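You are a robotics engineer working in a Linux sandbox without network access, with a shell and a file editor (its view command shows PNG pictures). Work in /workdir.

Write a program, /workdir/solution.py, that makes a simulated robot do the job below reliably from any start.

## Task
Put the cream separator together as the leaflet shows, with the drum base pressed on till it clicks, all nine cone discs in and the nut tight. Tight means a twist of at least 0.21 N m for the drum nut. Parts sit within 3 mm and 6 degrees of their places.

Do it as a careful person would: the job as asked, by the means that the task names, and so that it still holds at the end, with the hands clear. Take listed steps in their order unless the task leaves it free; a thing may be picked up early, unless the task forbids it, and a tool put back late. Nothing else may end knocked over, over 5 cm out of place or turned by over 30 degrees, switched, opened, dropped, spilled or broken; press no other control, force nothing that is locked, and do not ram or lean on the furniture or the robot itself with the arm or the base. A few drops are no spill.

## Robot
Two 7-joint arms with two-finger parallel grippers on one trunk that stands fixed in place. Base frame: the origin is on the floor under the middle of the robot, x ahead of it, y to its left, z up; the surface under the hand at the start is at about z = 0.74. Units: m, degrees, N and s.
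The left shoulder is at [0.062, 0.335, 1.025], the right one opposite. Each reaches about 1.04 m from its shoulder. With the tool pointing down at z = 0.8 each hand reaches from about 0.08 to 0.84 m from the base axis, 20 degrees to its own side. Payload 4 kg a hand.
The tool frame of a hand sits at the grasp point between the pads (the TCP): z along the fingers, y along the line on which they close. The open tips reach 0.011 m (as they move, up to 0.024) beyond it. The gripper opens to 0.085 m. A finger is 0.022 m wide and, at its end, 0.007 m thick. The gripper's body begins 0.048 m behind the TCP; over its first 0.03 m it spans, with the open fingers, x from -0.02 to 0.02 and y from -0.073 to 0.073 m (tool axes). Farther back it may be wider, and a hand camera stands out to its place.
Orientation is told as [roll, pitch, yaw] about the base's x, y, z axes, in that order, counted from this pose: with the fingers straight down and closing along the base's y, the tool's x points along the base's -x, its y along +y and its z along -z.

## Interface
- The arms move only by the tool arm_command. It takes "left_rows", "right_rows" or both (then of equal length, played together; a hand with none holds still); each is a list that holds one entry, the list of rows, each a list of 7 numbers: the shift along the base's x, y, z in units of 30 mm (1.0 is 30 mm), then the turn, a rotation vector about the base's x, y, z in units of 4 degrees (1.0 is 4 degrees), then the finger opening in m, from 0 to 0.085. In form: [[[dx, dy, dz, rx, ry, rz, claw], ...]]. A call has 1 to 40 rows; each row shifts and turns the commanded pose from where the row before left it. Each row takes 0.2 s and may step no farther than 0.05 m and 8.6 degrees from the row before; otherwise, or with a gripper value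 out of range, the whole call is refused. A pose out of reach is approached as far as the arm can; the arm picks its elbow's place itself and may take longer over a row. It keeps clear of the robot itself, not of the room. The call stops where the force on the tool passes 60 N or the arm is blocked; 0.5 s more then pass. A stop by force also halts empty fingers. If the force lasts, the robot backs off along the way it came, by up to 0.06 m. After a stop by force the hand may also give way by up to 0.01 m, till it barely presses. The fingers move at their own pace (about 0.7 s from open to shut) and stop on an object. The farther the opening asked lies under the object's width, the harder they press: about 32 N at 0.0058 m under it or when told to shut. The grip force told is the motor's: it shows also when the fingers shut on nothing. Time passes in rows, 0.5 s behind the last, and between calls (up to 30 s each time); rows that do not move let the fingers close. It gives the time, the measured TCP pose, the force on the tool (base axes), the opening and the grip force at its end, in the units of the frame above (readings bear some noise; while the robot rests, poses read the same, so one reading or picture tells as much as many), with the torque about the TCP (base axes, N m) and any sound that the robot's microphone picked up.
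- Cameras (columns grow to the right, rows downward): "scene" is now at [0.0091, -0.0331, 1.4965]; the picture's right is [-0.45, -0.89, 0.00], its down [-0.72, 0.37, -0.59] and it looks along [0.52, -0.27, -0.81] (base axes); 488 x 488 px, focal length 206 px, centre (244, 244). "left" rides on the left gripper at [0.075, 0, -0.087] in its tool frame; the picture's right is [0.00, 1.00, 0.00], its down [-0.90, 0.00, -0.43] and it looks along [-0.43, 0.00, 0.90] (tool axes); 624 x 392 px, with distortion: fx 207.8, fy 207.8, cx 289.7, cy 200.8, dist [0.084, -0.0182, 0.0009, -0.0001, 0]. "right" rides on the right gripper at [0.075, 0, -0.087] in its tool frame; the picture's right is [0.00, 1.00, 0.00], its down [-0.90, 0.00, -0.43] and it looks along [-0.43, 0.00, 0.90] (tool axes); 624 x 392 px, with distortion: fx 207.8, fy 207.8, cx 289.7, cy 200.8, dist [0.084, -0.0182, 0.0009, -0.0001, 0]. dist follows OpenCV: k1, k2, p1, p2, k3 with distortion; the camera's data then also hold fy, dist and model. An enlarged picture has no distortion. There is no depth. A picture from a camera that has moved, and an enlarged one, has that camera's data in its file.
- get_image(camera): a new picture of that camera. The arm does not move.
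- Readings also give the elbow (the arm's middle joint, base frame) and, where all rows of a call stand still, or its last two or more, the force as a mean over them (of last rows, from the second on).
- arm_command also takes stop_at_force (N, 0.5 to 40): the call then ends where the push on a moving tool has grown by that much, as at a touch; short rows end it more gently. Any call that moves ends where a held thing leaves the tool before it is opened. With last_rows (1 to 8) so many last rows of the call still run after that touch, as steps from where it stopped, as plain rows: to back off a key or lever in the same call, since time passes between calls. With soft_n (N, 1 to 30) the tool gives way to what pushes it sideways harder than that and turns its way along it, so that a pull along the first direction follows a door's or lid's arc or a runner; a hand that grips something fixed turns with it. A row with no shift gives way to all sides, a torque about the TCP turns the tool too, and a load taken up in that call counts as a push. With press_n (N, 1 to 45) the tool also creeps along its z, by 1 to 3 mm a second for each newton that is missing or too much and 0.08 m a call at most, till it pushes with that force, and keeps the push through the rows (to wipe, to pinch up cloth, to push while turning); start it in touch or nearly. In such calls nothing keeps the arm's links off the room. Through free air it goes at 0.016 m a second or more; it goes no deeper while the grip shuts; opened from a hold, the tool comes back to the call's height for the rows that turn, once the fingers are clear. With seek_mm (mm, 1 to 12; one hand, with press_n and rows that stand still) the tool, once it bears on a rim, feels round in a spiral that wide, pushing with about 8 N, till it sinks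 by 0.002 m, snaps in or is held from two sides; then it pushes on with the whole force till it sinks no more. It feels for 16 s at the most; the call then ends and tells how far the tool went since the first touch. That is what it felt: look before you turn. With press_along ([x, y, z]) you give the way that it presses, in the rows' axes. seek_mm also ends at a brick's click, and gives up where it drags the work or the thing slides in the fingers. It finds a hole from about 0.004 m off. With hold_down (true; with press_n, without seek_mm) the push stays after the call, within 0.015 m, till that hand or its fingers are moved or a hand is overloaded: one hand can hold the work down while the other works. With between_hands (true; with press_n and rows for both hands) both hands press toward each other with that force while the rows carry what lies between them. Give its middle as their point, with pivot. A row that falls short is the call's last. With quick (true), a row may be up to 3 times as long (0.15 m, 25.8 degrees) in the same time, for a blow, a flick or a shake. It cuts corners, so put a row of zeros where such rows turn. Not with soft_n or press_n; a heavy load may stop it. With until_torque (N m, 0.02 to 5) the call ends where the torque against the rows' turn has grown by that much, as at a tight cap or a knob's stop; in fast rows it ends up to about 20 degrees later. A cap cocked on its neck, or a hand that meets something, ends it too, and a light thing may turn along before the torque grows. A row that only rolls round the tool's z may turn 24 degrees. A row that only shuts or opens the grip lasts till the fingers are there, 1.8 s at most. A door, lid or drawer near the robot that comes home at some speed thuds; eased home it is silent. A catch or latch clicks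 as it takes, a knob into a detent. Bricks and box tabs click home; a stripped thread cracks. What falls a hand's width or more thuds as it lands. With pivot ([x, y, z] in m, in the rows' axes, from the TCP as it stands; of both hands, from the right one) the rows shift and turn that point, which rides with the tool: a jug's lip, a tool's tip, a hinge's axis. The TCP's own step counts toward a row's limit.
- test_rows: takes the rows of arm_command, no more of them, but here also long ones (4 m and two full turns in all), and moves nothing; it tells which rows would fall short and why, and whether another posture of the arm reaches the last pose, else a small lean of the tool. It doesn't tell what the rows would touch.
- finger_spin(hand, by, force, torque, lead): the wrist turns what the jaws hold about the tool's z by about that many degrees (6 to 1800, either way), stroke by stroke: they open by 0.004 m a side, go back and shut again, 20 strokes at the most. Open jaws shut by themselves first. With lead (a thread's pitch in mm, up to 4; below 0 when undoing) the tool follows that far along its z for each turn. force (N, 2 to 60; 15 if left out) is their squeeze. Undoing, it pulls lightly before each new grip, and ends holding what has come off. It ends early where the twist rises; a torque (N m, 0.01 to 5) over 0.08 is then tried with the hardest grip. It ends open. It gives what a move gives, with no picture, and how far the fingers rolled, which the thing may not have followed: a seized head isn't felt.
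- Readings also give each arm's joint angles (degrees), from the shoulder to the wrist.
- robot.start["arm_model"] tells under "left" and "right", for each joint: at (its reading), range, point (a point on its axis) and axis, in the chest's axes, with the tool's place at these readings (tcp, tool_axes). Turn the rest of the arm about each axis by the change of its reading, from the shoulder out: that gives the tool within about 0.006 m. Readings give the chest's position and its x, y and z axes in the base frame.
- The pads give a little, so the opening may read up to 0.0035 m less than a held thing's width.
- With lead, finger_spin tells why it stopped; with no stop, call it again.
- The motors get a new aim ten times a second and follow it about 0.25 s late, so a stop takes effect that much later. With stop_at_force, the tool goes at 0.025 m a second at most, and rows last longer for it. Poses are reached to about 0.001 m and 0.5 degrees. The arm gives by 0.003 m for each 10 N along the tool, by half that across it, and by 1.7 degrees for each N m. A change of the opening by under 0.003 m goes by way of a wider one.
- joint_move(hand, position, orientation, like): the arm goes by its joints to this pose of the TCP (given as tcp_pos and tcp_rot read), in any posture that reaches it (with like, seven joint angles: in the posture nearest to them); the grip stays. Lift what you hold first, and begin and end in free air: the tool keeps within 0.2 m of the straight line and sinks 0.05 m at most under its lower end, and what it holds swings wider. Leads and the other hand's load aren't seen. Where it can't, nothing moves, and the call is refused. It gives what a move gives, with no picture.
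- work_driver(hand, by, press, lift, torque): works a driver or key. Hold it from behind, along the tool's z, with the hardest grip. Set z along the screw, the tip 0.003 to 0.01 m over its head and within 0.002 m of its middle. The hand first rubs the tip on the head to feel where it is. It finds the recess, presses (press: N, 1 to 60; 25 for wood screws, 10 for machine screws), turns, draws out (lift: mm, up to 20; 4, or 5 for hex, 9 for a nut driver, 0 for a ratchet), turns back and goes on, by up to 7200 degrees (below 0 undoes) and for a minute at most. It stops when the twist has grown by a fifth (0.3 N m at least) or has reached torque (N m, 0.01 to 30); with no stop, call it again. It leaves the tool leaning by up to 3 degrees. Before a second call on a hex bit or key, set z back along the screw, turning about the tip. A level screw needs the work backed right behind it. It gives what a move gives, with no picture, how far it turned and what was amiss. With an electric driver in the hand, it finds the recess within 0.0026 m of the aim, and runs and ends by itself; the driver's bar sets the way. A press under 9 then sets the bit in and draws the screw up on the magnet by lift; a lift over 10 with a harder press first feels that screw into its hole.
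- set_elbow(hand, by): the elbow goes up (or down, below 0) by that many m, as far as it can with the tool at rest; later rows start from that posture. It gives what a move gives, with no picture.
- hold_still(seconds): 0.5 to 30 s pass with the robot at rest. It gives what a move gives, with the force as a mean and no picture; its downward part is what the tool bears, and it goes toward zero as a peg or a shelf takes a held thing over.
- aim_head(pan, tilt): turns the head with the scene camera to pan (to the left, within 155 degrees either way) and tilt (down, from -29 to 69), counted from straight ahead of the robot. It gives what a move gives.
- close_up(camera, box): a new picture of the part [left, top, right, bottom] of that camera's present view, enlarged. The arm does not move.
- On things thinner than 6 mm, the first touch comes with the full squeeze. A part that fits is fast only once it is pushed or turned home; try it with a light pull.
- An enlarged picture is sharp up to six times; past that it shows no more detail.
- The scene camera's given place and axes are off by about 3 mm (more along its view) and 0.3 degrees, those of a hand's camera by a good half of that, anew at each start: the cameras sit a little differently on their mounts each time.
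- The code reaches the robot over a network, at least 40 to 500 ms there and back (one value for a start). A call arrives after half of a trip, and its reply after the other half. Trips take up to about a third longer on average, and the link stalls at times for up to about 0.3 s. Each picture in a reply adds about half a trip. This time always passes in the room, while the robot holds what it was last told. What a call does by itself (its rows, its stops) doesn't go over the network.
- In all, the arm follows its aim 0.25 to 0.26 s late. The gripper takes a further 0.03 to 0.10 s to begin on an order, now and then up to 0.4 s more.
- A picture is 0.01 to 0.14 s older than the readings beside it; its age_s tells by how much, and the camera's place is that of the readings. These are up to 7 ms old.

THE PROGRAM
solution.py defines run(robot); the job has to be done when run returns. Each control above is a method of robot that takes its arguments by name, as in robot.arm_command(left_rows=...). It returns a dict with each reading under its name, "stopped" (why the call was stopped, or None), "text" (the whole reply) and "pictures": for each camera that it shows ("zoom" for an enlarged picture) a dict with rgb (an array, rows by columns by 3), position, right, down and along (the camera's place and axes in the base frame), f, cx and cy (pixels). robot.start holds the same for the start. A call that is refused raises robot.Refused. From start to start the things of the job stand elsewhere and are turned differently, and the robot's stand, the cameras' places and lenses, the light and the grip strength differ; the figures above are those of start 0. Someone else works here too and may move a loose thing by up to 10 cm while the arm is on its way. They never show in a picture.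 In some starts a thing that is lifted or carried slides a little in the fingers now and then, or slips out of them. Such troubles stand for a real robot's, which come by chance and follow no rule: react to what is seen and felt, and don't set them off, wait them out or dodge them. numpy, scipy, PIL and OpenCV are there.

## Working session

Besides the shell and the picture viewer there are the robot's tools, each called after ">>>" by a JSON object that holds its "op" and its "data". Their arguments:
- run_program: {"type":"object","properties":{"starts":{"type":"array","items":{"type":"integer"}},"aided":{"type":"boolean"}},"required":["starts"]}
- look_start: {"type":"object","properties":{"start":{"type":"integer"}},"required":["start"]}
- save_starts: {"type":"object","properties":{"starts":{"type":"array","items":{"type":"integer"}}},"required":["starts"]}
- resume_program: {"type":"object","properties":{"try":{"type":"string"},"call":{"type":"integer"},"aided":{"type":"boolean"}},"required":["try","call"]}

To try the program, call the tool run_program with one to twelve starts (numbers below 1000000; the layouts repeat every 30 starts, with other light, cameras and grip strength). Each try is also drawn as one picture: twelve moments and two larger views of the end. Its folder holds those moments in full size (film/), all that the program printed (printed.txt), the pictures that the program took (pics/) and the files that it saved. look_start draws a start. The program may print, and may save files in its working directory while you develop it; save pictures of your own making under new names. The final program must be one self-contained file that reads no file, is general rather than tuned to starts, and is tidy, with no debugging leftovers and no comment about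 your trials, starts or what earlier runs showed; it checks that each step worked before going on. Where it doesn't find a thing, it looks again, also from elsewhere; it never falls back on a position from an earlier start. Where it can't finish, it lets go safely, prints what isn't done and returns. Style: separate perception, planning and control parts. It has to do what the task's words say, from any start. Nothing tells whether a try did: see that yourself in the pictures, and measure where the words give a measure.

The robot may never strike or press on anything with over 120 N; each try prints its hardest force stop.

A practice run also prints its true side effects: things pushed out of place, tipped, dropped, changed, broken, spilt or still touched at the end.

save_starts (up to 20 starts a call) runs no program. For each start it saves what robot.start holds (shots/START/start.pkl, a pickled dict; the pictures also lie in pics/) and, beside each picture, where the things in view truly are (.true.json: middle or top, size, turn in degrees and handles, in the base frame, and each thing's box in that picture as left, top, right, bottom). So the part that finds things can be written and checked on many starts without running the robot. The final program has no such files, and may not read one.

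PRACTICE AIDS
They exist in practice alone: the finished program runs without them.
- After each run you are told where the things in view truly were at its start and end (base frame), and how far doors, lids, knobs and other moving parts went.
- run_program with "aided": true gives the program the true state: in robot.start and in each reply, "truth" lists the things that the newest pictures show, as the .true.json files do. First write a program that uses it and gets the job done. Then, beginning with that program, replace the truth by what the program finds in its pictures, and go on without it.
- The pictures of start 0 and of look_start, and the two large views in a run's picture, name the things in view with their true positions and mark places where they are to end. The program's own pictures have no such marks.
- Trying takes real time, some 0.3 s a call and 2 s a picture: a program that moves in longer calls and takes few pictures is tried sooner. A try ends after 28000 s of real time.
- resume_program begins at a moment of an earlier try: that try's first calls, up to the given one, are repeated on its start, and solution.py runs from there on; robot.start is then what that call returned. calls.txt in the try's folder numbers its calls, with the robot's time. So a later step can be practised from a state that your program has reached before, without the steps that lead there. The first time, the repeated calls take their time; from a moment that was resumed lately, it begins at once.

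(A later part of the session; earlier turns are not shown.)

```bash
cd /workdir/dev; cat build.py; cat hooks.py; cat drops.py mix.py; cat dbg.py; cat kin.py
```

```text
import glob,sys,zlib,base64
src=''.join(open(f).read() for f in sorted(glob.glob('/workdir/dev/src/[0-9]*.py'))).rstrip()+'\n'
open('/workdir/dev/sep.py','w').write(src)
if len(sys.argv)>1:
    out=src
    if sys.argv[1]!='final':
        out+='\n\n'+open('/workdir/dev/hooks.py').read()+'_UPTO = None\n'
        for f in sys.argv[2:]:
            if f.endswith('.pkl'): out+='_STATE = %r\n'%base64.b64encode(zlib.compress(open(f,'rb').read()))
            elif f.isdigit(): out+='_UPTO = %s\n'%f
            else: out+='\n\n'+open('/workdir/dev/'+f).read()
    open('/workdir/solution.py','w').write(out)
# ---- development hooks (not part of the final program)
import pickle as _pk, base64 as _b64, io as _io, zlib as _z, sys as _sys, traceback as _tb, time as _time, copy as _copy
np.set_printoptions(precision=1, suppress=True, linewidth=200)
_SH = {k: v for k, v in list(globals().items()) if isinstance(v, Shape)}
_LOG = open('log.txt', 'w'); _N = [0]; _FITS = []; _JOB = [None]
def _p(*a):
    _LOG.write(' '.join(map(str, a)) + '\n'); _LOG.flush()
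def _ps(p): return f'({p.p[0]:.1f},{p.p[1]:.1f},{p.p[2]:.1f} t{p.tilt:.1f} h{p.heading:.1f})'
def _enc(o):
    if isinstance(o, Shape):
        for k, v in _SH.items():
            if v is o: return ('#S', k)
        return ('#B', o.name, [[list(map(float, c)) for c in b] for b in o.blocks])
    if isinstance(o, Pose): return ('#P', o.p.tolist(), o.R.tolist())
    if isinstance(o, np.ndarray): return ('#A', o.tolist(), str(o.dtype))
    if isinstance(o, np.generic): return o.item()
    if isinstance(o, (Thing, Camera, Bench, Slack, Reach)): return ('#O', type(o).__name__, _enc(o.__dict__))
    if isinstance(o, dict): return {k: _enc(v) for k, v in o.items()}
    if isinstance(o, (list, tuple)): return [_enc(v) for v in o]
    return o
def _dec(o):
    if isinstance(o, tuple):
        if o[0] == '#S': return _SH[o[1]]
        if o[0] == '#B': return Shape(o[1], blocks=tuple((tuple(a), tuple(b)) for a, b in o[2]))
        if o[0] == '#P': return Pose(o[1], o[2])
        if o[0] == '#A': return np.array(o[1], o[2])
        x = object.__new__(globals()[o[1]]); x.__dict__.update(_dec(o[2])); return x
    if isinstance(o, dict): return {k: _dec(v) for k, v in o.items()}
    if isinstance(o, list): return [_dec(v) for v in o]
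    return o
def _where():
    return '>'.join(f.name for f in _tb.extract_stack()[:-2] if not f.name.startswith(('_', '<')) and f.name not in ('run', 'play', 'call', 'go', 'main', 'view', 'close_up'))[-60:]
_call = Link.call
_CMD = {}
def _logged(self, control, **k):
    _N[0] += 1
    before = self.readings
    r = _call(self, control, **k)
    if control == 'close_up':
        z = r['pictures']['zoom']; z['n'] = _N[0]; z['hand'] = k['camera']
    o = {a: b for a, b in k.items() if not a.endswith('rows') and a != 'hand'}
    side = 'left' if 'left_rows' in k or k.get('hand') == 'left' else 'right'
    if 'left_tcp_pos' in r and control != 'close_up':
        pos = np.array(r[side + '_tcp_pos']) * 1000
        if control == 'arm_command':
            _CMD[side] = _CMD.get(side, np.array(before[side + '_tcp_pos']) * 1000) + 30 * np.array(k[side + '_rows'][0])[:, :3].sum(0)
        off = pos - _CMD.get(side, pos)
        if r['stopped'] or 'press_n' in k or control != 'arm_command': _CMD[side] = pos
        tail = ' '.join(l for l in r['text'].split('\n') if not l.startswith(('left_', 'right_', 'time', 'chest', 'head pan', 'left joints allow', 'right joints allow')))
        tail = tail.replace("the commanded pose now lies on the row's line, as far along as the tool got", '').replace('the force on the tool changed by as much as was asked', 'TOUCH')
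        _p(_N[0], f"{r['time']:.0f}s", _where()[-28:], '' if control == 'arm_command' else control, side[0], pos, np.round(r[side + '_tcp_rot']).astype(int), 'F', np.array(r[side + '_force']), f"w{r[side + '_gripper_width'] * 1000:.1f}", 'q', np.round(r[side + '_joint angles'][2:]).astype(int), o or '', tail[:400])
    return r
Link.call = _logged
_vinit = View.__init__
def _view(self, picture, camera):
    _vinit(self, picture, camera); self.n = picture.get('n'); self.raw = picture
    if self.n: _pk.dump((dict(picture), _enc(camera)), open(f'view{self.n:04d}.pkl', 'wb'))
View.__init__ = _view
_fit = fit
def fit(views, guess, slack, others=(), pivot=None, tries=60):
    f = _fit(views, guess, slack, others, pivot, tries)
    w = _where()
    if 'search' not in w:
        s = guess.pose.step_to(f.pose)
        _p('   fit', w.split('>')[-2] if w.endswith('>fit') else w.split('>')[-1], [v.n for v in views], guess.shape.name, _ps(f.pose), 'step', s, f'm{f.match:.2f} s{f.seen:.2f}')
        _FITS.append(dict(views=[v.n for v in views], where=w, guess=_enc(guess), slack=_enc(slack), others=_enc(list(others)), pivot=_enc(pivot), tries=tries, pose=_enc(f.pose), match=f.match, hiders=[_enc(v.hiders) for v in views], cams=[_enc(v.camera) for v in views]))
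    return f
def _checkpoint(job, tag):
    st = dict(bench=job.bench, arm=job.arm.side, extra={k: v for k, v in job.__dict__.items() if k not in ('link', 'arms', 'arm', 'bench', 'random')}, sounds=job.link.sounds,
              arms={s: {k: (v if k != 'lens' else {a: b for a, b in v.items() if a != 'rgb'}) for k, v in a.__dict__.items() if k != 'link'} for s, a in job.arms.items()})
    _pk.dump((_N[0], tag, _enc(st)), open(f'state{_N[0]:04d}.pkl', 'wb')); _pk.dump(_FITS, open('fits.pkl', 'wb'))
    _p('== checkpoint', _N[0], tag)
def _restore(robot, blob):
    n, tag, st = _pk.loads(_z.decompress(_b64.b64decode(blob))); st = _dec(st); _N[0] = n
    job = object.__new__(Job); job.link = Link(robot); job.arms = {}; job.bench = st['bench']; job.fastened = False; job.__dict__.update(st['extra']); job.random = np.random.default_rng(0); job.link.sounds = st.get('sounds', [])
    if 'left_tcp_pos' not in robot.start: job.link.call('hold_still', seconds=0.5)
    for s, d in st['arms'].items():
        a = object.__new__(Arm); a.__dict__.update(d); a.reach.__dict__.setdefault('shunned', []); a.__dict__.setdefault('swung', False); a.link = job.link; a.lens['rgb'] = np.zeros((392, 624, 3), np.uint8); job.arms[s] = a
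    job.arm = job.arms[st['arm']]
    return job
_mount = Job.mount
def _mount_logged(self):
    _JOB[0] = self; _checkpoint(self, self.bench.to_mount[0].name)
    _mount(self)
    t = self.bench.stack[-1]; b = self.bench.stack[0]; rel = b.pose.inverse @ t.pose
    _p('## placed', t.shape.name, _ps(rel), self.arm.side)
Job.mount = _mount_logged
_print = print
def print(*a):
    _p('!!', *a); _print(*a)
    if _sys.exc_info()[0] not in (None, Setback): _p(_tb.format_exc()); _print('EXCEPTION')
_STATE = None
# forced drops at a random point of the carry; parts that cannot be recovered are skipped
_D = dict(rng=None, tried=set(), p=0.6, upto=1.0)
_travel0 = Arm.travel
def _travel_drop(self, goal, obstacles):
    job = _JOB[0]
    if job is None or not self.load or 'stage' not in _where(): return _travel0(self, goal, obstacles)
    if _D['rng'] is None: _D['rng'] = np.random.default_rng(int(abs(job.bench.stack[0].pose.p[1]) * 1000))
    key = len(ORDER) - len(job.bench.to_mount), len(ORDER)
    first = key not in _D['tried']; _D['tried'].add(key)
    if not first or _D['rng'].random() > _D['p']: return _travel0(self, goal, obstacles)
    legs = plan_route(self.reach, self.aim, goal, self.turn_to(goal), self.points, obstacles, True)
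    strides = [20.0] + [42.0] * (len(legs) - 2) + [25.0]
    poses = [pose for leg, stride in zip(legs, strides) if leg[2] or np.linalg.norm(leg[0].step_to(leg[1])) > 0.1 for pose in self.leg(*leg, stride)]
    k = int(_D['rng'].integers(1, len(poses)))
    if _D.get('zone'):
        d = [np.linalg.norm(((q @ self.load.pose).p - job.bench.stack[0].pose.p)[:2]) for q in poses]
        ks = [i for i in range(1, len(poses) - 1) if 8 < d[i] < 62] or [len(poses) - 3]
        k = int(_D['rng'].choice(ks))
    if k > 36:
        self.play(poses[:k - 20]); poses = poses[k - 20:]; k = 20
    way = [self.aim, *poses[:k + 2]]
    rows = [[*map(float, a.step_to(b) / (30, 30, 30, 4, 4, 4)), float(self.opening if i < k else min(self.width + 5, 85)) / 1000] for i, (a, b) in enumerate(zip(way, way[1:]))]
    _p('!! DROP', self.load.shape.name, 'row', k, 'of', len(poses), _ps(way[k] @ self.load.pose))
    self.opening = min(self.width + 5, 85)
    self.link.call('arm_command', **{f'{self.side}_rows': [rows]})
    self.aim = self.pose
    lost, self.load = Thing(self.load.shape, self.load_pose), None
    raise Setback(f'the {lost.shape.name} left the fingers', lost.middle)
Arm.travel = _travel_drop
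def _skip(job):
    global ORDER
    i = len(job.bench.stack) - 1; shape = ORDER[i]
    ORDER = ORDER[:i] + ORDER[i + 1:]
    extra = [t for t in job.bench.loose if t.shape is shape][job.bench.to_mount.count(shape):]
    job.bench.fixtures += extra; job.bench.loose = [t for t in job.bench.loose if t not in extra]; job.lost_at = None
class _Skipped(Exception): pass
_insert0 = Job.insert
def _insert_nonut(self, goal):
    if self.arm.load.shape is not NUT: return _insert0(self, goal)
    self.stage(goal); self.put_back(); raise _Skipped()
Job.insert = _insert_nonut
def _only(job, shapes):
    global ORDER
    ORDER = tuple(shapes)
    keep = []
    for t in sorted(job.bench.loose, key=lambda t: np.linalg.norm(t.pose.p - job.bench.stack[0].pose.p)):
        (keep if ORDER.count(t.shape) > sum(k.shape is t.shape for k in keep) else job.bench.fixtures).append(t)
    job.bench.loose = keep
def _setup(job): pass
def run(robot):
    try:
        if _STATE: job = _restore(robot, _STATE)
        else:
            job = Job(robot)
            job.persist(job.get_ready)
            _setup(job)
        while job.bench.to_mount and len(job.bench.stack) - 1 < (_UPTO or 99):
            shape = job.bench.to_mount[0]
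            try: job.persist(job.mount, tries=7)
            except _Skipped: _skip(job)
            except Exception as e:
                _p(_tb.format_exc() if not isinstance(e, Setback) else '', '!! GAVE UP', shape.name); _print('GAVE UP', shape.name, repr(e))
                if shape in (DRUM, MILK_SPOUT, CREAM_SPOUT, CHAMBER, BOWL) or _D.get('zone'): raise
                job.give_up(); _skip(job)
        _checkpoint(job, 'end')
        job.park(job.arm)
    except Exception as e:
        _p(_tb.format_exc()); _print('FAILED', repr(e)); _pk.dump(_FITS, open('fits.pkl', 'wb'))
Job.insert = _insert0
def _setup(job):
    p = job.bench.stack[0].pose.p[:2]
    natural = any(np.linalg.norm(p - q) < 4 for q in ((488, -280), (608, -281), (414, -177), (497, -275)))
    _D['p'] = 0.0 if natural else 0.35
from tools import *
exec(open('/workdir/dev/hooks.py').read().split('def _where')[0].replace("_LOG = open('log.txt', 'w'); ",""))
def lv(run,n,cam=None):
    pic,c=pickle.load(open(f'/workdir/runs/{run}/view{n:04d}.pkl','rb')); return View(pic,cam or _dec(c))
def lc(run,n): return _dec(pickle.load(open(f'/workdir/runs/{run}/view{n:04d}.pkl','rb'))[1])
def lf(run): return pickle.load(open(f'/workdir/runs/{run}/fits.pkl','rb'))
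def show(run,sel,out,crop=420,cols=4):
    ims=[]
    for f in lf(run):
        if f['views'][0] in sel and len(f['views'])==1:
            v=lv(run,f['views'][0]); v.camera=_dec(f['cams'][0]); v.hiders=_dec(f['hiders'][0]); g=_dec(f['guess']); g.pose=_dec(f['pose'])
            im=overlay(v,[g],crop=crop,others=_dec(f['others'])); cv2.putText(im,f"{f['views'][0]} {g.shape.name}",(4,16),0,.5,(0,255,255),1); ims.append(im)
    while len(ims)%cols: ims.append(ims[0]*0)
    cv2.imwrite(out,np.vstack([np.hstack(ims[i:i+cols]) for i in range(0,len(ims),cols)]))
dec=_dec
def ls(run,k=-1):
    f=sorted(glob.glob(f'/workdir/runs/{run}/state*.pkl'))[k] if isinstance(k,int) else f'/workdir/runs/{run}/state{k}.pkl'
    n,tag,st=pickle.load(open(f,'rb')); st=dec(st)
    for a in st['arms'].values(): a['reach'].__dict__.setdefault('shunned',[])
    return st
"""Kinematic dry run of the planning: python3 kin.py FIRSTPART SEED0 N RUN..."""
from dbg import *
import sep, time, warnings; warnings.simplefilter('ignore')
class Fake:
    class Refused(Exception): pass
    def __init__(s):
        s.start=pickle.load(open('/workdir/shots/0/start.pkl','rb')); s.pose={}; s.roll={}; s.w={}
        for side,sg in (('left',1),('right',-1)):
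            s.pose[side]=yawed(130*sg,(370,660*sg,1150)); s.roll[side]=130.*sg; s.w[side]=85.
        s.reach={side:Reach(np.array([62,335.*sg,1025])) for side,sg in (('left',1),('right',-1))}
        s.start=dict(s.start,**s.reply()); s.limit=None; s.bench=None; s.least=99; s.who=None
    def reply(s):
        r=dict(stopped=None,text='')
        for side,sg in (('left',1),('right',-1)):
            p=s.pose[side]; e,w=s.reach[side].joints(p); b=bearing(w)
            r[side+'_tcp_pos']=p.p/1000; r[side+'_tcp_rot']=Rotation.from_matrix(p.R).as_euler('xyz',degrees=True)
            r[side+'_gripper_width']=s.w[side]/1000; r[side+'_elbow']=(s.reach[side].shoulder+e)/1000
            r[side+'_joint angles']=[-sg*b,0,0,0,0,0,-sg*(s.roll[side]-b-180*sg)]
        return r
    def arm_command(s,**k):
        for side in ('left','right'):
            for row in k.get(side+'_rows',[[]])[0]:
                assert np.linalg.norm(row[:3])*30<=50 and np.linalg.norm(row[3:6])*4<=8.6,row
                q=s.pose[side].stepped(np.array(row[:6])*(30,30,30,4,4,4))
                s.roll[side]+=wrapped(bearing(q.R[:,1])-bearing(s.pose[side].R[:,1])); s.pose[side]=q
                if not JOB[0].arms[side].load: s.w[side]=row[6]*1000
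                c=clearance(q@hand_points(s.w[side]),s.bench.hiders,20)
                if c<s.least and not s.bench.over_stack(q.p) and np.linalg.norm((q.p-s.bench.stack[0].pose.p)[:2])>80: s.least,s.who=c,(s.bench.to_mount[0].name,q.p.round())
        return s.reply()
JOB=[None]; LOG=[]
_pr=sep.plan_route
def pr(reach,start,end,turn,points,obstacles,keep_low):
    legs=_pr(reach,start,end,turn,points,obstacles,keep_low)
    if legs:
        hs=batch([p for l in legs for p in sweep(l[0],l[1],l[2],np.linspace(0,1,int(np.linalg.norm(l[0].p-l[1].p)/15)+3))[1:-1]])
        bad=int(np.isinf(reach.strain(hs)).sum()); f=reach.faults(hs)-20*bad
        if bad>1: LOG.append(f'{JOB[0].bench.to_mount[0].name if JOB[0].bench.to_mount else ""}:{"L" if reach.shoulder[1]>0 else "R"} unreachable {bad} sing {f} {start.p.round()}->{end.p.round()}')
        if bad>3: reach.shunned+=end.spun(ALL_ROUND[::6]); raise Setback('unreachable')
    return legs
sep.plan_route=pr
class Dry(Job):
    def measure(s,part): pass
    def measure_load(s,also=()): return True
    def grasp(s,arm,part,grip,way):
        hand=part.pose@grip.hand; arm.opening=grip.opening; arm.glide(hand); arm.set_fingers(grip.width); arm.reach.shunned.clear()
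        arm.load,arm.load_width=Thing(part.shape,arm.pose.inverse@part.pose),arm.width
    def lower(s,pose,goal,height): s.arm.glide(s.hand_for(pose,height)); return True
    def read_label(s,views=()): s.go_to_see(s.bench.stack[0].pose@(150,0,30),240*AHEAD); return True
    def lay_elsewhere(s,part,goal):
        r=super().lay_elsewhere(part,goal); LOG.append(f'lay {part.shape.name} {r} {s.arm.side} {s.origin.p.round()}'); return r
    def insert(s,goal):
        pose=s.choose_pose(goal); s.travel(s.hand_for(pose,goal.staging)); s.lower(pose,goal,s.release_height(pose)); s.done=s.release(); s.done.pose=pose
    done=None
    def confirm(s,shape,goal):
        if s.done not in s.bench.loose: return False
        s.bench.loose.remove(s.done); s.bench.stack.append(s.done); s.lost_at=None; return True
def dry(run,first,seed):
    fs=sorted(glob.glob(f'/workdir/runs/{run}/state*.pkl')); st=None
    for f in fs:
        n,tag,x=pickle.load(open(f,'rb'))
        if tag==first: st=dec(x); break
    if st is None: return
    robot=Fake(); job=Dry(robot); JOB[0]=job; job.arm=job.arms[st['arm']]; b=job.bench=robot.bench=st['bench']; LOG.clear(); rng=np.random.default_rng(seed)
    if seed:
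        h=b.stack[0]; b.move_stack(h,h.pose.spun(rng.uniform(-12,12)+rng.choice([0,0,0,0,90,-90,180])))
        for p in b.loose:
            if p.shape in (PLUG,*SPOUTS):
                for _ in range(20):
                    q=p.pose.stepped(np.r_[0,0,0,0,0,rng.uniform(0,360)],p.middle if p.shape is PLUG else None)
                    if p.pose.tilt<30 and p.shape is PLUG or clearance(q@p.shape.skin(),b.standing(p))>12: p.pose=q; break
    t=time.time()
    try:
        while b.to_mount:
            if not b.waiting(b.to_mount[0]) and not job.arm.load: LOG.append('unknown '+b.to_mount[0].name); break
            job.persist(job.mount,6)
        job.park(job.arm)
    except Setback as e: LOG.append('FAILED '+str(e))
    print(run,seed,f'{time.time()-t:.0f}s least {robot.least:.0f}',robot.who if robot.least<8 else '',' | '.join(LOG),flush=True)
if __name__=='__main__':
    for run in sys.argv[4:]:
        for seed in range(int(sys.argv[2]),int(sys.argv[2])+int(sys.argv[3])): dry(run,sys.argv[1],seed)
```

```bash
cd /workdir/runs; for r in 025_start*; do echo "== $r"; grep -n '^!!' $r/log.txt | cut -c1-170 | head -40; grep -c '^## placed' $r/log.txt; done
```

```text
== 025_start18
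558:!! Setback: the left arm did not get there: out of reach.
561:!! Setback: the left arm did not get there: out of reach.
627:!! Setback: the left arm did not get there: out of reach.
631:!! Setback: the left arm did not get there: out of reach.
1058:!! Setback: the plug does not sit right.
1062:!! Setback: the plug is out of reach.
1067:!! Setback: the plug is out of reach.
19
== 025_start30
20
== 025_start33
20
== 025_start42
20
== 025_start61
112:!! DROP cone disc row 8 of 26 (536.9,41.0,814.6 t0.1 h-2.0)
114:!! Setback: the cone disc left the fingers.
171:!! Setback: the cone disc left the fingers.
229:!! Setback: the cone disc left the fingers.
284:!! Setback: the cone disc left the fingers.
341:!! Setback: the fingers missed the cone disc.
409:!! DROP cone disc row 7 of 29 (542.6,185.7,815.0 t0.1 h-0.4)
411:!! Setback: the cone disc left the fingers.
569:!! Setback: the fingers missed the cone disc.
583:!! Setback: the fingers missed the cone disc.
595:!! Setback: the cone disc left the fingers.
646:!! Setback: the cone disc left the fingers.
697:!! Setback: the cone disc left the fingers.
745:!! Setback: the cone disc left the fingers.
795:!! Setback: the cone disc left the fingers.
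940:!! DROP cream spout row 3 of 43 (363.8,-573.7,786.7 t8.3 h127.3)
942:!! Setback: the cream spout left the fingers.
1035:!! DROP float chamber row 33 of 36 (519.0,-156.9,922.9 t0.0 h-2.9)
1037:!! Setback: the float chamber left the fingers.
1096:!! DROP bowl row 7 of 24 (566.5,-281.2,778.4 t0.0 h-3.2)
1098:!! Setback: the bowl left the fingers.
19
== 025_start62
71:!! Setback: the fingers missed the drum base.
77:!! Setback: the drum base is not where it was.
139:!! DROP drum base row 16 of 24 (327.4,-251.8,871.0 t0.0 h-80.4)
141:!! Setback: the drum base left the fingers.
377:!! Setback: the drum base is not to be seen.
623:!! Setback: the drum base is not to be seen.
755:!! Setback: the right arm did not get there: out of reach.
763:!! Setback: the right arm did not get there: out of reach.
0
== 025_start64
72:!! DROP drum base row 4 of 20 (477.2,-111.5,768.0 t0.0 h-0.3)
74:!! Setback: the drum base left the fingers.
218:!! DROP cone disc row 5 of 26 (668.8,-1.1,814.8 t0.1 h-0.2)
220:!! Setback: the cone disc left the fingers.
336:!! DROP cone disc row 3 of 29 (669.3,87.0,798.8 t0.2 h-0.1)
338:!! Setback: the cone disc left the fingers.
410:!! DROP cone disc row 29 of 32 (552.8,-232.3,934.6 t0.0 h-0.7)
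412:!! Setback: the cone disc left the fingers.
500:!! DROP drum nut row 21 of 23 (559.5,-231.1,919.6 t0.0 h-0.7)
502:!! Setback: the drum nut left the fingers.
568:!! Setback: the drum nut is not where it was.
669:!! DROP milk spout row 20 of 29 (486.2,-344.4,919.6 t0.0 h130.0)
671:!! Setback: the milk spout left the fingers.
851:!! Setback: the bowl left the fingers.
912:!! DROP plug row 28 of 41 (492.6,-249.5,1023.5 t44.8 h1.5)
914:!! Setback: the plug left the fingers.
1039:!! Setback: the plug is not to be seen.
1158:!! Setback: the plug is not to be seen.
1261:!! Setback: the right arm did not get there: out of reach.
1269:!! Setback: the right arm did not get there: out of reach.
1296:!! Setback: the plug is not to be seen.
1445:!! Setback: the plug is not to be seen.
19
== 025_start65
74:!! DROP drum base row 18 of 20 (516.2,-231.8,871.0 t0.0 h-2.2)
76:!! Setback: the drum base left the fingers.
103:!! DROP sealing ring row 8 of 32 (404.5,148.2,807.2 t0.2 h-0.4)
105:!! Setback: the sealing ring left the fingers.
233:!! DROP cone disc row 6 of 27 (640.9,15.5,815.4 t0.1 h-0.3)
235:!! Setback: the cone disc left the fingers.
311:!! DROP cone disc row 21 of 28 (532.4,-132.4,918.7 t0.0 h-2.2)
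313:!! Setback: the cone disc left the fingers.
504:!! DROP cone disc row 14 of 33 (504.0,-71.1,803.6 t0.0 h-2.0)
506:!! Setback: the cone disc left the fingers.
558:!! Setback: the cone disc left the fingers.
615:!! Setback: the cone disc left the fingers.
690:!! DROP cone disc row 16 of 33 (556.7,181.2,933.7 t0.4 h-0.2)
692:!! Setback: the cone disc left the fingers.
786:!! DROP top disc row 19 of 23 (545.8,-198.6,918.7 t0.0 h-2.2)
788:!! Setback: the top disc left the fingers.
846:!! Setback: the top disc does not go in.
852:!! Setback: the top disc does not sit in the fingers as it should.
929:!! DROP drum hood row 22 of 28 (478.7,-161.5,918.7 t0.0 h-2.2)
931:!! Setback: the drum hood left the fingers.
1065:!! DROP drum nut row 10 of 31 (515.2,20.6,787.0 t0.2 h-1.1)
1067:!! Setback: the drum nut left the fingers.
1169:!! DROP milk spout row 22 of 32 (456.2,-382.0,918.7 t0.0 h129.8)
1171:!! Setback: the milk spout left the fingers.
1308:!! Setback: the float chamber is not where it was.
1371:!! DROP float row 7 of 24 (522.0,-80.3,798.5 t0.0 h-1.3)
1373:!! Setback: the float left the fingers.
20
== 025_start66
89:!! DROP sealing ring row 2 of 32 (474.0,286.9,781.9 t0.5 h-0.2)
91:!! Setback: the sealing ring left the fingers.
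179:!! Setback: the sealing ring does not sit right.
196:!! DROP cone disc row 11 of 25 (583.7,-23.6,805.3 t0.0 h1.1)
198:!! Setback: the cone disc left the fingers.
335:!! DROP cone disc row 11 of 28 (621.8,24.8,815.7 t0.0 h0.9)
337:!! Setback: the cone disc left the fingers.
395:!! Setback: the fingers missed the cone disc.
426:!! Setback: the cone disc left the fingers.
516:!! DROP cone disc row 3 of 32 (730.8,293.2,807.9 t0.3 h0.0)
518:!! Setback: the cone disc left the fingers.
590:!! Setback: the fingers missed the cone disc.
601:!! Setback: the fingers missed the cone disc.
612:!! Setback: the cone disc left the fingers.
665:!! Setback: the cone disc left the fingers.
711:!! Setback: the fingers missed the cone disc.
725:!! Setback: the fingers missed the cone disc.
736:!! Setback: the cone disc left the fingers.
747:!! DROP top disc row 8 of 24 (678.8,-36.8,795.5 t0.0 h1.1)
749:!! Setback: the top disc left the fingers.
811:!! DROP drum hood row 7 of 21 (481.8,-100.7,801.4 t0.0 h1.1)
813:!! Setback: the drum hood left the fingers.
1075:!! Setback: the plug does not go in.
19
== 025_start67
91:!! DROP sealing ring row 29 of 33 (491.2,-188.5,919.0 t0.0 h-0.7)
93:!! Setback: the sealing ring left the fingers.
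378:!! Setback: the sealing ring is not to be seen.
685:!! Setback: the sealing ring is not to be seen.
872:!! Setback: the right arm did not get there: out of reach.
880:!! Setback: the right arm did not get there: out of reach.
1014:!! Setback: the sealing ring is not to be seen.
1348:!! Setback: the sealing ring is not to be seen.
1458:!! DROP cone disc row 5 of 28 (620.1,86.5,815.1 t0.2 h-0.1)
1460:!! Setback: the cone disc left the fingers.
1670:!! Setback: the drum hood does not sit right.
1701:!! Setback: the drum hood does not sit right.
1759:!! Setback: the drum hood does not sit right.
1815:!! Setback: the drum hood does not sit right.
1872:!! Setback: the drum hood does not sit right.
1935:!! Setback: the drum hood does not sit right.
1988:!! Setback: the drum hood does not sit right.
2002:!! Setback: no grip would take the drum nut.
2055:!! Setback: no grip would take the drum nut.
2108:!! Setback: no grip would take the drum nut.
2159:!! Setback: no grip would take the drum nut.
2209:!! Setback: no grip would take the drum nut.
2259:!! Setback: no grip would take the drum nut.
2310:!! Setback: no grip would take the drum nut.
2350:!! DROP milk spout row 20 of 21 (503.8,-224.3,919.0 t0.0 h129.1)
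2352:!! Setback: the milk spout left the fingers.
2464:!! DROP float chamber row 19 of 34 (579.6,-354.1,835.0 t0.0 h-0.6)
2466:!! Setback: the float chamber left the fingers.
2521:!! Setback: the float chamber is not to be seen.
2628:!! Setback: the right arm did not get there: out of reach.
2635:!! Setback: the right arm did not get there: out of reach.
2643:!! Setback: the right arm did not get there: out of reach.
2663:!! Setback: the float chamber is not to be seen.
2829:!! DROP float row 21 of 26 (564.0,-233.1,953.0 t0.0 h-0.6)
2831:!! Setback: the float left the fingers.
2995:!! DROP bowl row 13 of 24 (560.1,-363.2,953.0 t0.0 h-0.6)
2997:!! Setback: the bowl left the fingers.
17
== 025_start73
88:!! DROP sealing ring row 13 of 33 (398.9,209.5,847.4 t0.1 h2.2)
90:!! Setback: the sealing ring left the fingers.
174:!! DROP cone disc row 12 of 25 (465.7,51.4,867.2 t0.0 h6.1)
176:!! Setback: the cone disc left the fingers.
272:!! DROP cone disc row 9 of 26 (562.2,47.8,815.3 t0.0 h5.4)
274:!! Setback: the cone disc left the fingers.
331:!! Setback: the cone disc left the fingers.
410:!! DROP cone disc row 1 of 28 (448.3,237.5,772.2 t0.3 h-0.1)
412:!! Setback: the cone disc left the fingers.
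505:!! DROP cone disc row 27 of 28 (489.5,-81.5,918.9 t0.0 h6.1)
507:!! Setback: the cone disc left the fingers.
521:!! Setback: the cone disc left the fingers.
591:!! DROP cone disc row 26 of 31 (483.6,-25.5,918.9 t0.0 h-8.9)
593:!! Setback: the cone disc left the fingers.
776:!! Setback: the cone disc is not to be seen.
1010:!! Setback: the cone disc is not to be seen.
1126:!! Setback: the right arm did not get there: out of reach.
1134:!! Setback: the right arm did not get there: out of reach.
1251:!! Setback: the cone disc is not to be seen.
1466:!! Setback: the cone disc is not to be seen.
1677:!! Setback: the cone disc is not to be seen.
1688:!! DROP top disc row 1 of 24 (620.7,60.1,771.1 t0.1 h-0.0)
1690:!! Setback: the top disc left the fingers.
1761:!! Setback: the drum hood does not go in.
1773:!! Setback: the drum hood does not go in.
1891:!! DROP cream spout row 9 of 35 (445.0,-514.7,839.3 t0.2 h-153.5)
1893:!! Setback: the cream spout left the fingers.
1927:!! Setback: list.remove(x): x not in list.
1986:!! Setback: list.remove(x): x not in list.
2040:!! Setback: the right arm did not get there: out of reach.
2076:!! Setback: the right arm did not get there: out of reach.
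2115:!! Setback: list.remove(x): x not in list.
2174:!! Setback: list.remove(x): x not in list.
14
== 025_start79
121:!! DROP cone disc row 16 of 28 (511.9,3.7,907.5 t0.0 h0.3)
123:!! Setback: the cone disc left the fingers.
180:!! Setback: the fingers missed the cone disc.
249:!! DROP cone disc row 27 of 30 (499.5,-113.7,919.4 t0.0 h0.3)
251:!! Setback: the cone disc left the fingers.
342:!! DROP cone disc row 21 of 30 (538.5,-5.8,919.4 t0.0 h0.3)
344:!! Setback: the cone disc left the fingers.
437:!! Setback: the cone disc is not where it was.
489:!! Setback: the fingers missed the cone disc.
518:!! DROP cone disc row 19 of 33 (485.7,-13.5,815.1 t0.0 h0.3)
520:!! Setback: the cone disc left the fingers.
629:!! DROP cone disc row 1 of 33 (607.5,323.1,772.9 t0.1 h0.0)
631:!! Setback: the cone disc left the fingers.
706:!! Setback: the fingers missed the cone disc.
828:!! Setback: the fingers missed the milk spout.
859:!! Setback: the milk spout is not where it was.
955:!! Setback: the milk spout does not sit right.
1049:!! DROP float chamber row 17 of 35 (557.2,-279.8,837.3 t0.0 h-0.6)
1051:!! Setback: the float chamber left the fingers.
1131:!! DROP float row 16 of 24 (598.6,-85.2,952.8 t0.0 h-0.6)
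1133:!! Setback: the float left the fingers.
1200:!! DROP bowl row 11 of 24 (572.3,-262.3,916.1 t0.0 h-0.6)
1202:!! Setback: the bowl left the fingers.
1258:!! DROP plug row 31 of 45 (487.1,-323.5,1015.0 t0.0 h179.4)
1260:!! Setback: the plug left the fingers.
20
```

```bash
cd /workdir/runs; sed -n '378,432p;575,615p' 025_start66/log.txt | cut -c1-260
```

```text
   fit make_out [184, 187] cone disc (611.8,38.4,757.8 t176.8 h-179.9) step [-1.4 -0.6 -3.2  1.2  3.   0. ] m0.18 s0.96
   fit make_out [184, 187] cone disc (603.4,28.7,774.5 t109.4 h177.7) step [ 2.4 -0.3 -2.  -0.6  4.4 -4.4] m0.23 s0.95
   fit make_out [184, 187] cone disc (620.8,21.5,748.5 t0.1 h51.6) step [ 6.6 -0.1 -7.  11.6 -9.4  0.2] m0.98 s1.00
   fit make_out [184, 187] cone disc (620.8,21.5,748.5 t0.1 h51.6) step [ 0.  0. -0.  0. -0.  0.] m0.97 s1.00
   fit make_out [184, 187] cone disc (631.0,2.4,774.5 t133.4 h-78.2) step [-1.5  1.9  4.7  2.3 -4.6 -9.2] m0.16 s0.51
188 528s park>travel>go_round>command  l [ 409.9  553.7 1150. ] [  0   0 113] F [-0.8 -0.2  0.8] w85.2 q [  3  71  -1  95 101]  
189 530s park>travel>go_round>command  l [ 370.2  661.1 1150. ] [  0   0 130] F [-0.5  1.  -0.4] w85.2 q [ 10  64  -4  97 100]  
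190 539s avel>travel>go_round>command  r [620.8  21.9 838.2] [   0    0 -135] F [ 0.2 -0.9 -1.4] w70.4 q [-10  47   9  73   9]  
   fit measure [191] cone disc (620.0,21.1,748.4 t0.2 h-0.1) step [-0.8 -0.4 -0.1  0.2 -0.1  0. ] m0.99 s1.00
192 541s tch>take>grasp>glide>command  r [620.   21.2 823.6] [   0    0 -135] F [ 0.9 -1.5  0.7] w67.2 q [-10  49   9  71   8]  
193 544s etch>take>grasp>feel>command  r [619.3  20.3 771.3] [   0    0 -135] F [-0.8  0.   0.9] w67.2 q [-11  51  11  66   7] {'stop_at_force': 5.0} 
194 545s ch>take>grasp>settle>command  r [619.5  21.5 771.7] [   0    0 -135] F [-0.7  0.  -0.3] w67.2 q [-11  52  11  65   8]  
195 546s ch>take>grasp>settle>command  r [620.6  21.  771.3] [   0    0 -135] F [-0.4  0.1  0.7] w67.2 q [-11  52  11  65   8]  
196 547s ch>take>grasp>settle>command  r [620.7  21.  771.5] [   0    0 -135] F [0.  1.  0.2] w67.2 q [-11  52  11  65   8]  
197 549s etch>take>grasp>feel>command  r [620.6  20.7 765.3] [   0    0 -135] F [-0.3 -0.6  0.5] w67.2 q [-11  52  11  64   7] {'stop_at_force': 2.5} stopped in row 6 (right hand): TOUCH; 
198 550s ke>grasp>set_fingers>command  r [621.   22.3 770.7] [   0    1 -135] F [-0.7  0.7  6.8] w52.8 q [-11  52  11  64   7]  
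199 552s ke>grasp>set_fingers>command  r [621.4  22.6 772.4] [   0    1 -135] F [-0.3 -0.7 -0.1] w67.9 q [-11  52  11  65   7]  
!! Setback: the fingers missed the cone disc.
200 553s et_clear>set_fingers>command  r [621.5  22.6 772.6] [   0    1 -135] F [0.8 0.2 0.3] w72.5 q [-11  52  11  65   7]  
201 554s get_clear>rise>glide>command  r [620.   21.  813.7] [   0    0 -135] F [-0.7 -0.4 -0.2] w72.5 q [-11  50  11  70   7]  
== checkpoint 201 cone disc
202 564s park>travel>go_round>command  r [ 373.6 -649.4 1147.4] [   0    0 -130] F [ 0.3 -0.4  0.2] w72.5 q [ 2 65 -1 96 96]  
203 565s park>travel>go_round>command  r [ 369.7 -659.7 1149.9] [   0    0 -130] F [-0.7  0.   0.1] w72.5 q [ 2 64 -1 97 98]  
204 574s avel>travel>go_round>command  l [730.3 208.1 847.7] [  0  10 135] F [ 0.2 -0.4 -0.4] w72.6 q [ 1 55 -8 62 41]  
   fit measure [205] cone disc (732.8,205.1,765.7 t0.3 h-0.0) step [ 1.2 -0.9 -1.5 -0.2 -1.   0. ] m1.00 s1.00
206 575s tch>take>grasp>glide>command  l [731.1 206.9 831.4] [  0  10 135] F [ 0.2 -0.4 -0.4] w72.6 q [ 0 57 -8 59 41]  
207 578s etch>take>grasp>feel>command  l [731.2 207.4 775.1] [  0  10 135] F [-0.6  0.9 -0.5] w72.6 q [ 0 60 -8 52 42] {'stop_at_force': 5.0} 
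208 579s ke>grasp>set_fingers>command  l [731.3 207.4 775.5] [  0  10 135] F [0.1 0.7 0.4] w55.9 q [ 0 60 -8 52 42]  
209 586s avel>travel>go_round>command  l [ 597.5 -124.9  929. ] [  0  10 136] F [-0.7 -0.7  0.3] w55.9 q [ 5 44 -6 72  6]  
   fit measure_load [210] cone disc (599.7,-126.3,919.1 t0.5 h1.0) step [ 0.7  0.8 -0.1  0.3 -0.5 -0. ] m0.91 s0.96
   fit follow_stack [210] drum base (599.5,-126.8,801.5 t0.0 h-178.9) step [-0.1  0.2 -0.   0.  -0.   0. ] m0.95 s0.33
211 588s t>insert>stage>glide>command  l [ 597.5 -124.8  929.3] [  0  10 136] F [-0.3 -0.4  0.2] w55.9 q [ 5 43 -6 73  6]  
212 590s nt>insert>lower>feel>command  l [ 597.6 -125.4  900.5] [  1  10 136] F [-0.9 -0.1 -0.3] w55.9 q [ 5 47 -6 69  6] {'stop_at_force': 4.0} 
213 594s nt>insert>lower>feel>command  l [ 597.7 -125.5  852.3] [  1  10 136] F [ 0.5  0.  -0.3] w55.9 q [ 4 51 -6 62  7] {'stop_at_force': 4.0} 
   fit measure_load [214] cone disc (600.2,-127.4,842.1 t0.4 h1.2) step [ 0.4 -0.4 -0.2  0.4  0.1 -0. ] m0.83 s0.76
   fit measure_load [214] cone disc (600.2,-127.4,842.1 t0.4 h1.2) step [ 0.4 -0.4 -0.2  0.4  0.1 -0. ] m0.83 s0.76
215 596s e>let_go>set_fingers>command  l [ 597.8 -125.6  852.5] [  1  10 136] F [-0.8 -0.2 -0.7] w65.1 q [ 4 51 -6 62  7]  
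216 598s t>release>rise>glide>command  l [ 597.2 -124.5  938.2] [  1  10 136] F [-0.3  0.3  1.1] w65.1 q [ 4 42 -5 74  6]  
217 599s on_stack>set_fingers>command  l [ 597.2 -124.5  938. ] [  1  10 136] F [0.9 0.7 0.2] w85.2 q [ 4 42 -5 74  6]  
   fit locate_on_stack [218] cone disc (599.9,-127.4,830.7 t0.3 h-178.9) step [ 0.5 -0.6  0.1 -0.1 -0.3 -0. ] m0.94 s0.80
## placed cone disc (-0.6,0.8,90.7 t0.0 h-0.0) left
== checkpoint 218 cone disc
219 605s avel>travel>go_round>command  l [557.4 291.2 845.5] [  0  10 150] F [-0.3  0.2  0.5] w72.6 q [  6 103 -14  36  40]  
   fit measure [220] cone disc (560.2,289.2,765.5 t0.2 h0.0) step [ 0.1 -0.2  0.4 -0.1 -0.2 -0. ] m0.98 s1.00
221 607s tch>take>grasp>glide>command  l [558.  291.  831.1] [  0  10 150] F [-0.2  0.6  0.2] w72.6 q [  5 104 -14  34  41]  
222 610s etch>take>grasp>feel>command  l [558.4 289.9 774.9] [  0  10 150] F [-0.3  0.3  0.1] w72.6 q [  2 105 -16  25  42] {'stop_at_force': 5.0} 
223 612s ke>grasp>set_fingers>command  l [558.3 290.  775.2] [  0  10 150] F [ 0.5  0.  -0.3] w57.6 q [  2 105 -16  25  42]  
224 616s avel>travel>go_round>command  l [585.7  -5.9 826. ] [  0  10 151] F [-0.2 -0.5 -0.5] w50.1 q [ 13  77 -13  47   5]  stopped in row 18 (left hand): the held thing left the tool; the commanded pose is now the measured one
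!! Setback: the cone disc left the fingers.
225 617s et_clear>set_fingers>command  l [585.6  -6.1 826. ] [  0  10 151] F [ 0.3 -0.2 -0.4] w54.1 q [ 13  77 -13  47   5]  
226 620s get_clear>rise>glide>command  l [585.8  -5.4 939.9] [  0  10 151] F [ 0.8 -0.3 -0.4] w54.1 q [ 14  69 -10  62   3]  
== checkpoint 226 cone disc
227 623s avel>travel>go_round>command  l [ 535.8   22.8 1015.5] [  0  15 150] F [1.  1.2 0.2] w84.7 q [14 81 -7 59  3]  
   fit still_there [228] bowl (686.8,-352.4,748.1 t0.1 h0.0) step [0. 0. 0. 0. 0. 0.] m0.00 s0.00
   fit still_there [228] float chamber (647.6,-502.1,748.0 t0.0 h-0.0) step [0. 0. 0. 0. 0. 0.] m0.00 s0.00
297 807s on_stack>set_fingers>command  l [ 597.7 -125.2  937. ] [  0  10 136] F [-0.5 -0.6 -0.1] w85.2 q [ 8 42 -8 75  7]  
   fit locate_on_stack [298] cone disc (599.1,-127.4,842.2 t0.1 h-178.9) step [-0.6 -0.4 -0.4  0.1 -0.   0. ] m0.88 s0.83
## placed cone disc (0.4,0.6,102.2 t0.0 h0.0) left
== checkpoint 298 cone disc
299 817s park>travel>go_round>command  l [ 370.2  659.2 1149.8] [  0   0 130] F [ 0.5 -0.2  0. ] w85.2 q [ 30  64 -10  98 106]  
300 826s avel>travel>go_round>command  r [620.1  21.9 837.3] [   0    0 -135] F [0.5 0.2 0.7] w70.3 q [-3 48  2 72 12]  
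   fit measure [301] cone disc (620.8,21.2,748.5 t0.2 h-0.1) step [ 0.8  0.1  0.1 -0.   0.  -0. ] m0.99 s1.00
302 827s tch>take>grasp>glide>command  r [620.5  21.5 822.2] [   0    0 -135] F [-0.1 -0.1 -1. ] w66.9 q [-3 49  2 71 12]  
303 830s etch>take>grasp>feel>command  r [621.5  20.5 771.8] [   0    0 -135] F [ 0.1 -0.7 -0.1] w66.9 q [-3 51  3 65 12] {'stop_at_force': 5.0} 
304 831s ch>take>grasp>settle>command  r [621.5  20.7 772.3] [   0    0 -135] F [-1.2 -0.5  0.5] w66.9 q [-3 51  3 65 12]  
305 832s ch>take>grasp>settle>command  r [620.1  20.8 771.5] [   0    0 -135] F [ 0.7  0.5 -0.6] w66.9 q [-3 52  3 65 12]  
306 833s ch>take>grasp>settle>command  r [620.1  20.7 771.7] [   0    0 -135] F [1.  0.1 0. ] w66.9 q [-3 52  3 65 12]  
307 836s etch>take>grasp>feel>command  r [621.   21.2 765.1] [   0    0 -135] F [-0.1 -0.8  0.5] w66.9 q [-3 52  2 64 12] {'stop_at_force': 2.5} stopped in row 7 (right hand): TOUCH; 
308 837s ke>grasp>set_fingers>command  r [622.2  21.3 771.3] [   0    1 -135] F [ 0.  -1.7  7.8] w51.2 q [-3 52  2 64 12]  
309 838s ke>grasp>set_fingers>command  r [622.1  21.5 771.1] [   0    1 -135] F [-0.1 -0.5 -0.3] w67.8 q [-3 52  2 64 12]  
!! Setback: the fingers missed the cone disc.
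310 839s et_clear>set_fingers>command  r [622.1  21.4 771.1] [   0    1 -135] F [-0.3  0.4  0.1] w72.5 q [-3 52  2 64 12]  
311 841s get_clear>rise>glide>command  r [620.5  21.3 815.2] [   0    0 -135] F [0.1 0.8 0.2] w72.5 q [-3 50  2 69 12]  
== checkpoint 311 cone disc
312 846s avel>travel>go_round>command  r [620.5  21.2 838. ] [  0   0 135] F [-0.1  0.   0.3] w70.6 q [ 15  49 -13  73 -71]  
   fit measure [313] cone disc (622.7,21.3,748.5 t0.1 h-0.1) step [ 1.9  0.1 -0.  -0.2  0.  -0. ] m1.00 s1.00
314 848s tch>take>grasp>glide>command  r [622.7  21.7 821.7] [  0   0 135] F [ 0.1 -0.6 -0.8] w67.9 q [ 15  49 -14  72 -71]  
315 851s etch>take>grasp>feel>command  r [622.6  21.6 771.9] [  0   0 135] F [-0.3 -0.4 -0.6] w67.9 q [ 14  51 -14  66 -70] {'stop_at_force': 5.0} 
316 853s etch>take>grasp>feel>command  r [622.8  21.5 764.9] [  0   0 135] F [1.2 0.3 0.4] w67.9 q [ 14  51 -14  66 -70] {'stop_at_force': 2.5} stopped in row 7 (right hand): TOUCH; 
317 855s ke>grasp>set_fingers>command  r [623.7  22.  771.5] [  0   0 135] F [-1.5  0.2  8. ] w50.7 q [ 14  51 -14  66 -70]  
318 857s ke>grasp>set_fingers>command  r [623.9  22.2 772.3] [  0   0 135] F [ 1.  -0.6 -0.5] w67.2 q [ 14  50 -14  67 -70]  
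!! Setback: the fingers missed the cone disc.
319 858s et_clear>set_fingers>command  r [623.9  22.2 772.4] [  0   0 135] F [-0.7 -0.1 -0.1] w71.1 q [ 14  50 -14  67 -70]  
320 860s get_clear>rise>glide>command  r [622.7  21.4 813.2] [  0   0 135] F [-0.9 -0.5 -1.1] w71.1 q [ 15  49 -14  71 -71]  
== checkpoint 320 cone disc
321 868s avel>travel>go_round>command  r [622.9  20.8 838. ] [  0   0 -60] F [ 0.4  0.2 -0.1] w69.9 q [-18  48  16  73  80]  
   fit measure [322] cone disc (623.6,21.8,748.2 t0.1 h-0.1) step [ 0.9  0.5 -0.3  0.1  0.2  0. ] m0.99 s1.00
323 869s tch>take>grasp>glide>command  r [624.   21.6 822.2] [  0   0 -60] F [-0.1  0.1 -0.8] w67.0 q [-18  47  17  73  80]  
324 872s etch>take>grasp>feel>command  r [623.9  21.6 772.1] [  0   0 -60] F [ 0.3  0.3 -0.3] w67.0 q [-18  49  17  68  80] {'stop_at_force': 5.0} 
325 874s etch>take>grasp>feel>command  r [623.9  22.4 765.1] [  0   0 -60] F [-0.6 -1.3  1.7] w67.0 q [-18  50  17  66  80] {'stop_at_force': 2.5} stopped in row 7 (right hand): TOUCH; 
326 876s ke>grasp>set_fingers>command  r [624.4  22.8 767.9] [  0   0 -60] F [-0.2 -0.8  3.6] w58.1 q [-18  50  17  66  80]  
327 877s avel>travel>go_round>command  r [622.6  20.7 779.7] [  0   0 -60] F [ 0.  -0.3  0.2] w50.0 q [-18  50  17  67  80]  stopped in row 3 (right hand): the held thing left the tool; the commanded pose is now the measured one
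!! Setback: the cone disc left the fingers.
328 878s et_clear>set_fingers>command  r [622.5  20.7 779.6] [  0   0 -60] F [ 1.1 -0.1  0.8] w54.3 q [-18  50  17  67  80]  
329 880s get_clear>rise>glide>command  r [622.3  20.8 825.1] [  0   0 -60] F [0.5 0.2 0.3] w54.3 q [-18  48  17  72  80]  
== checkpoint 329 cone disc
```

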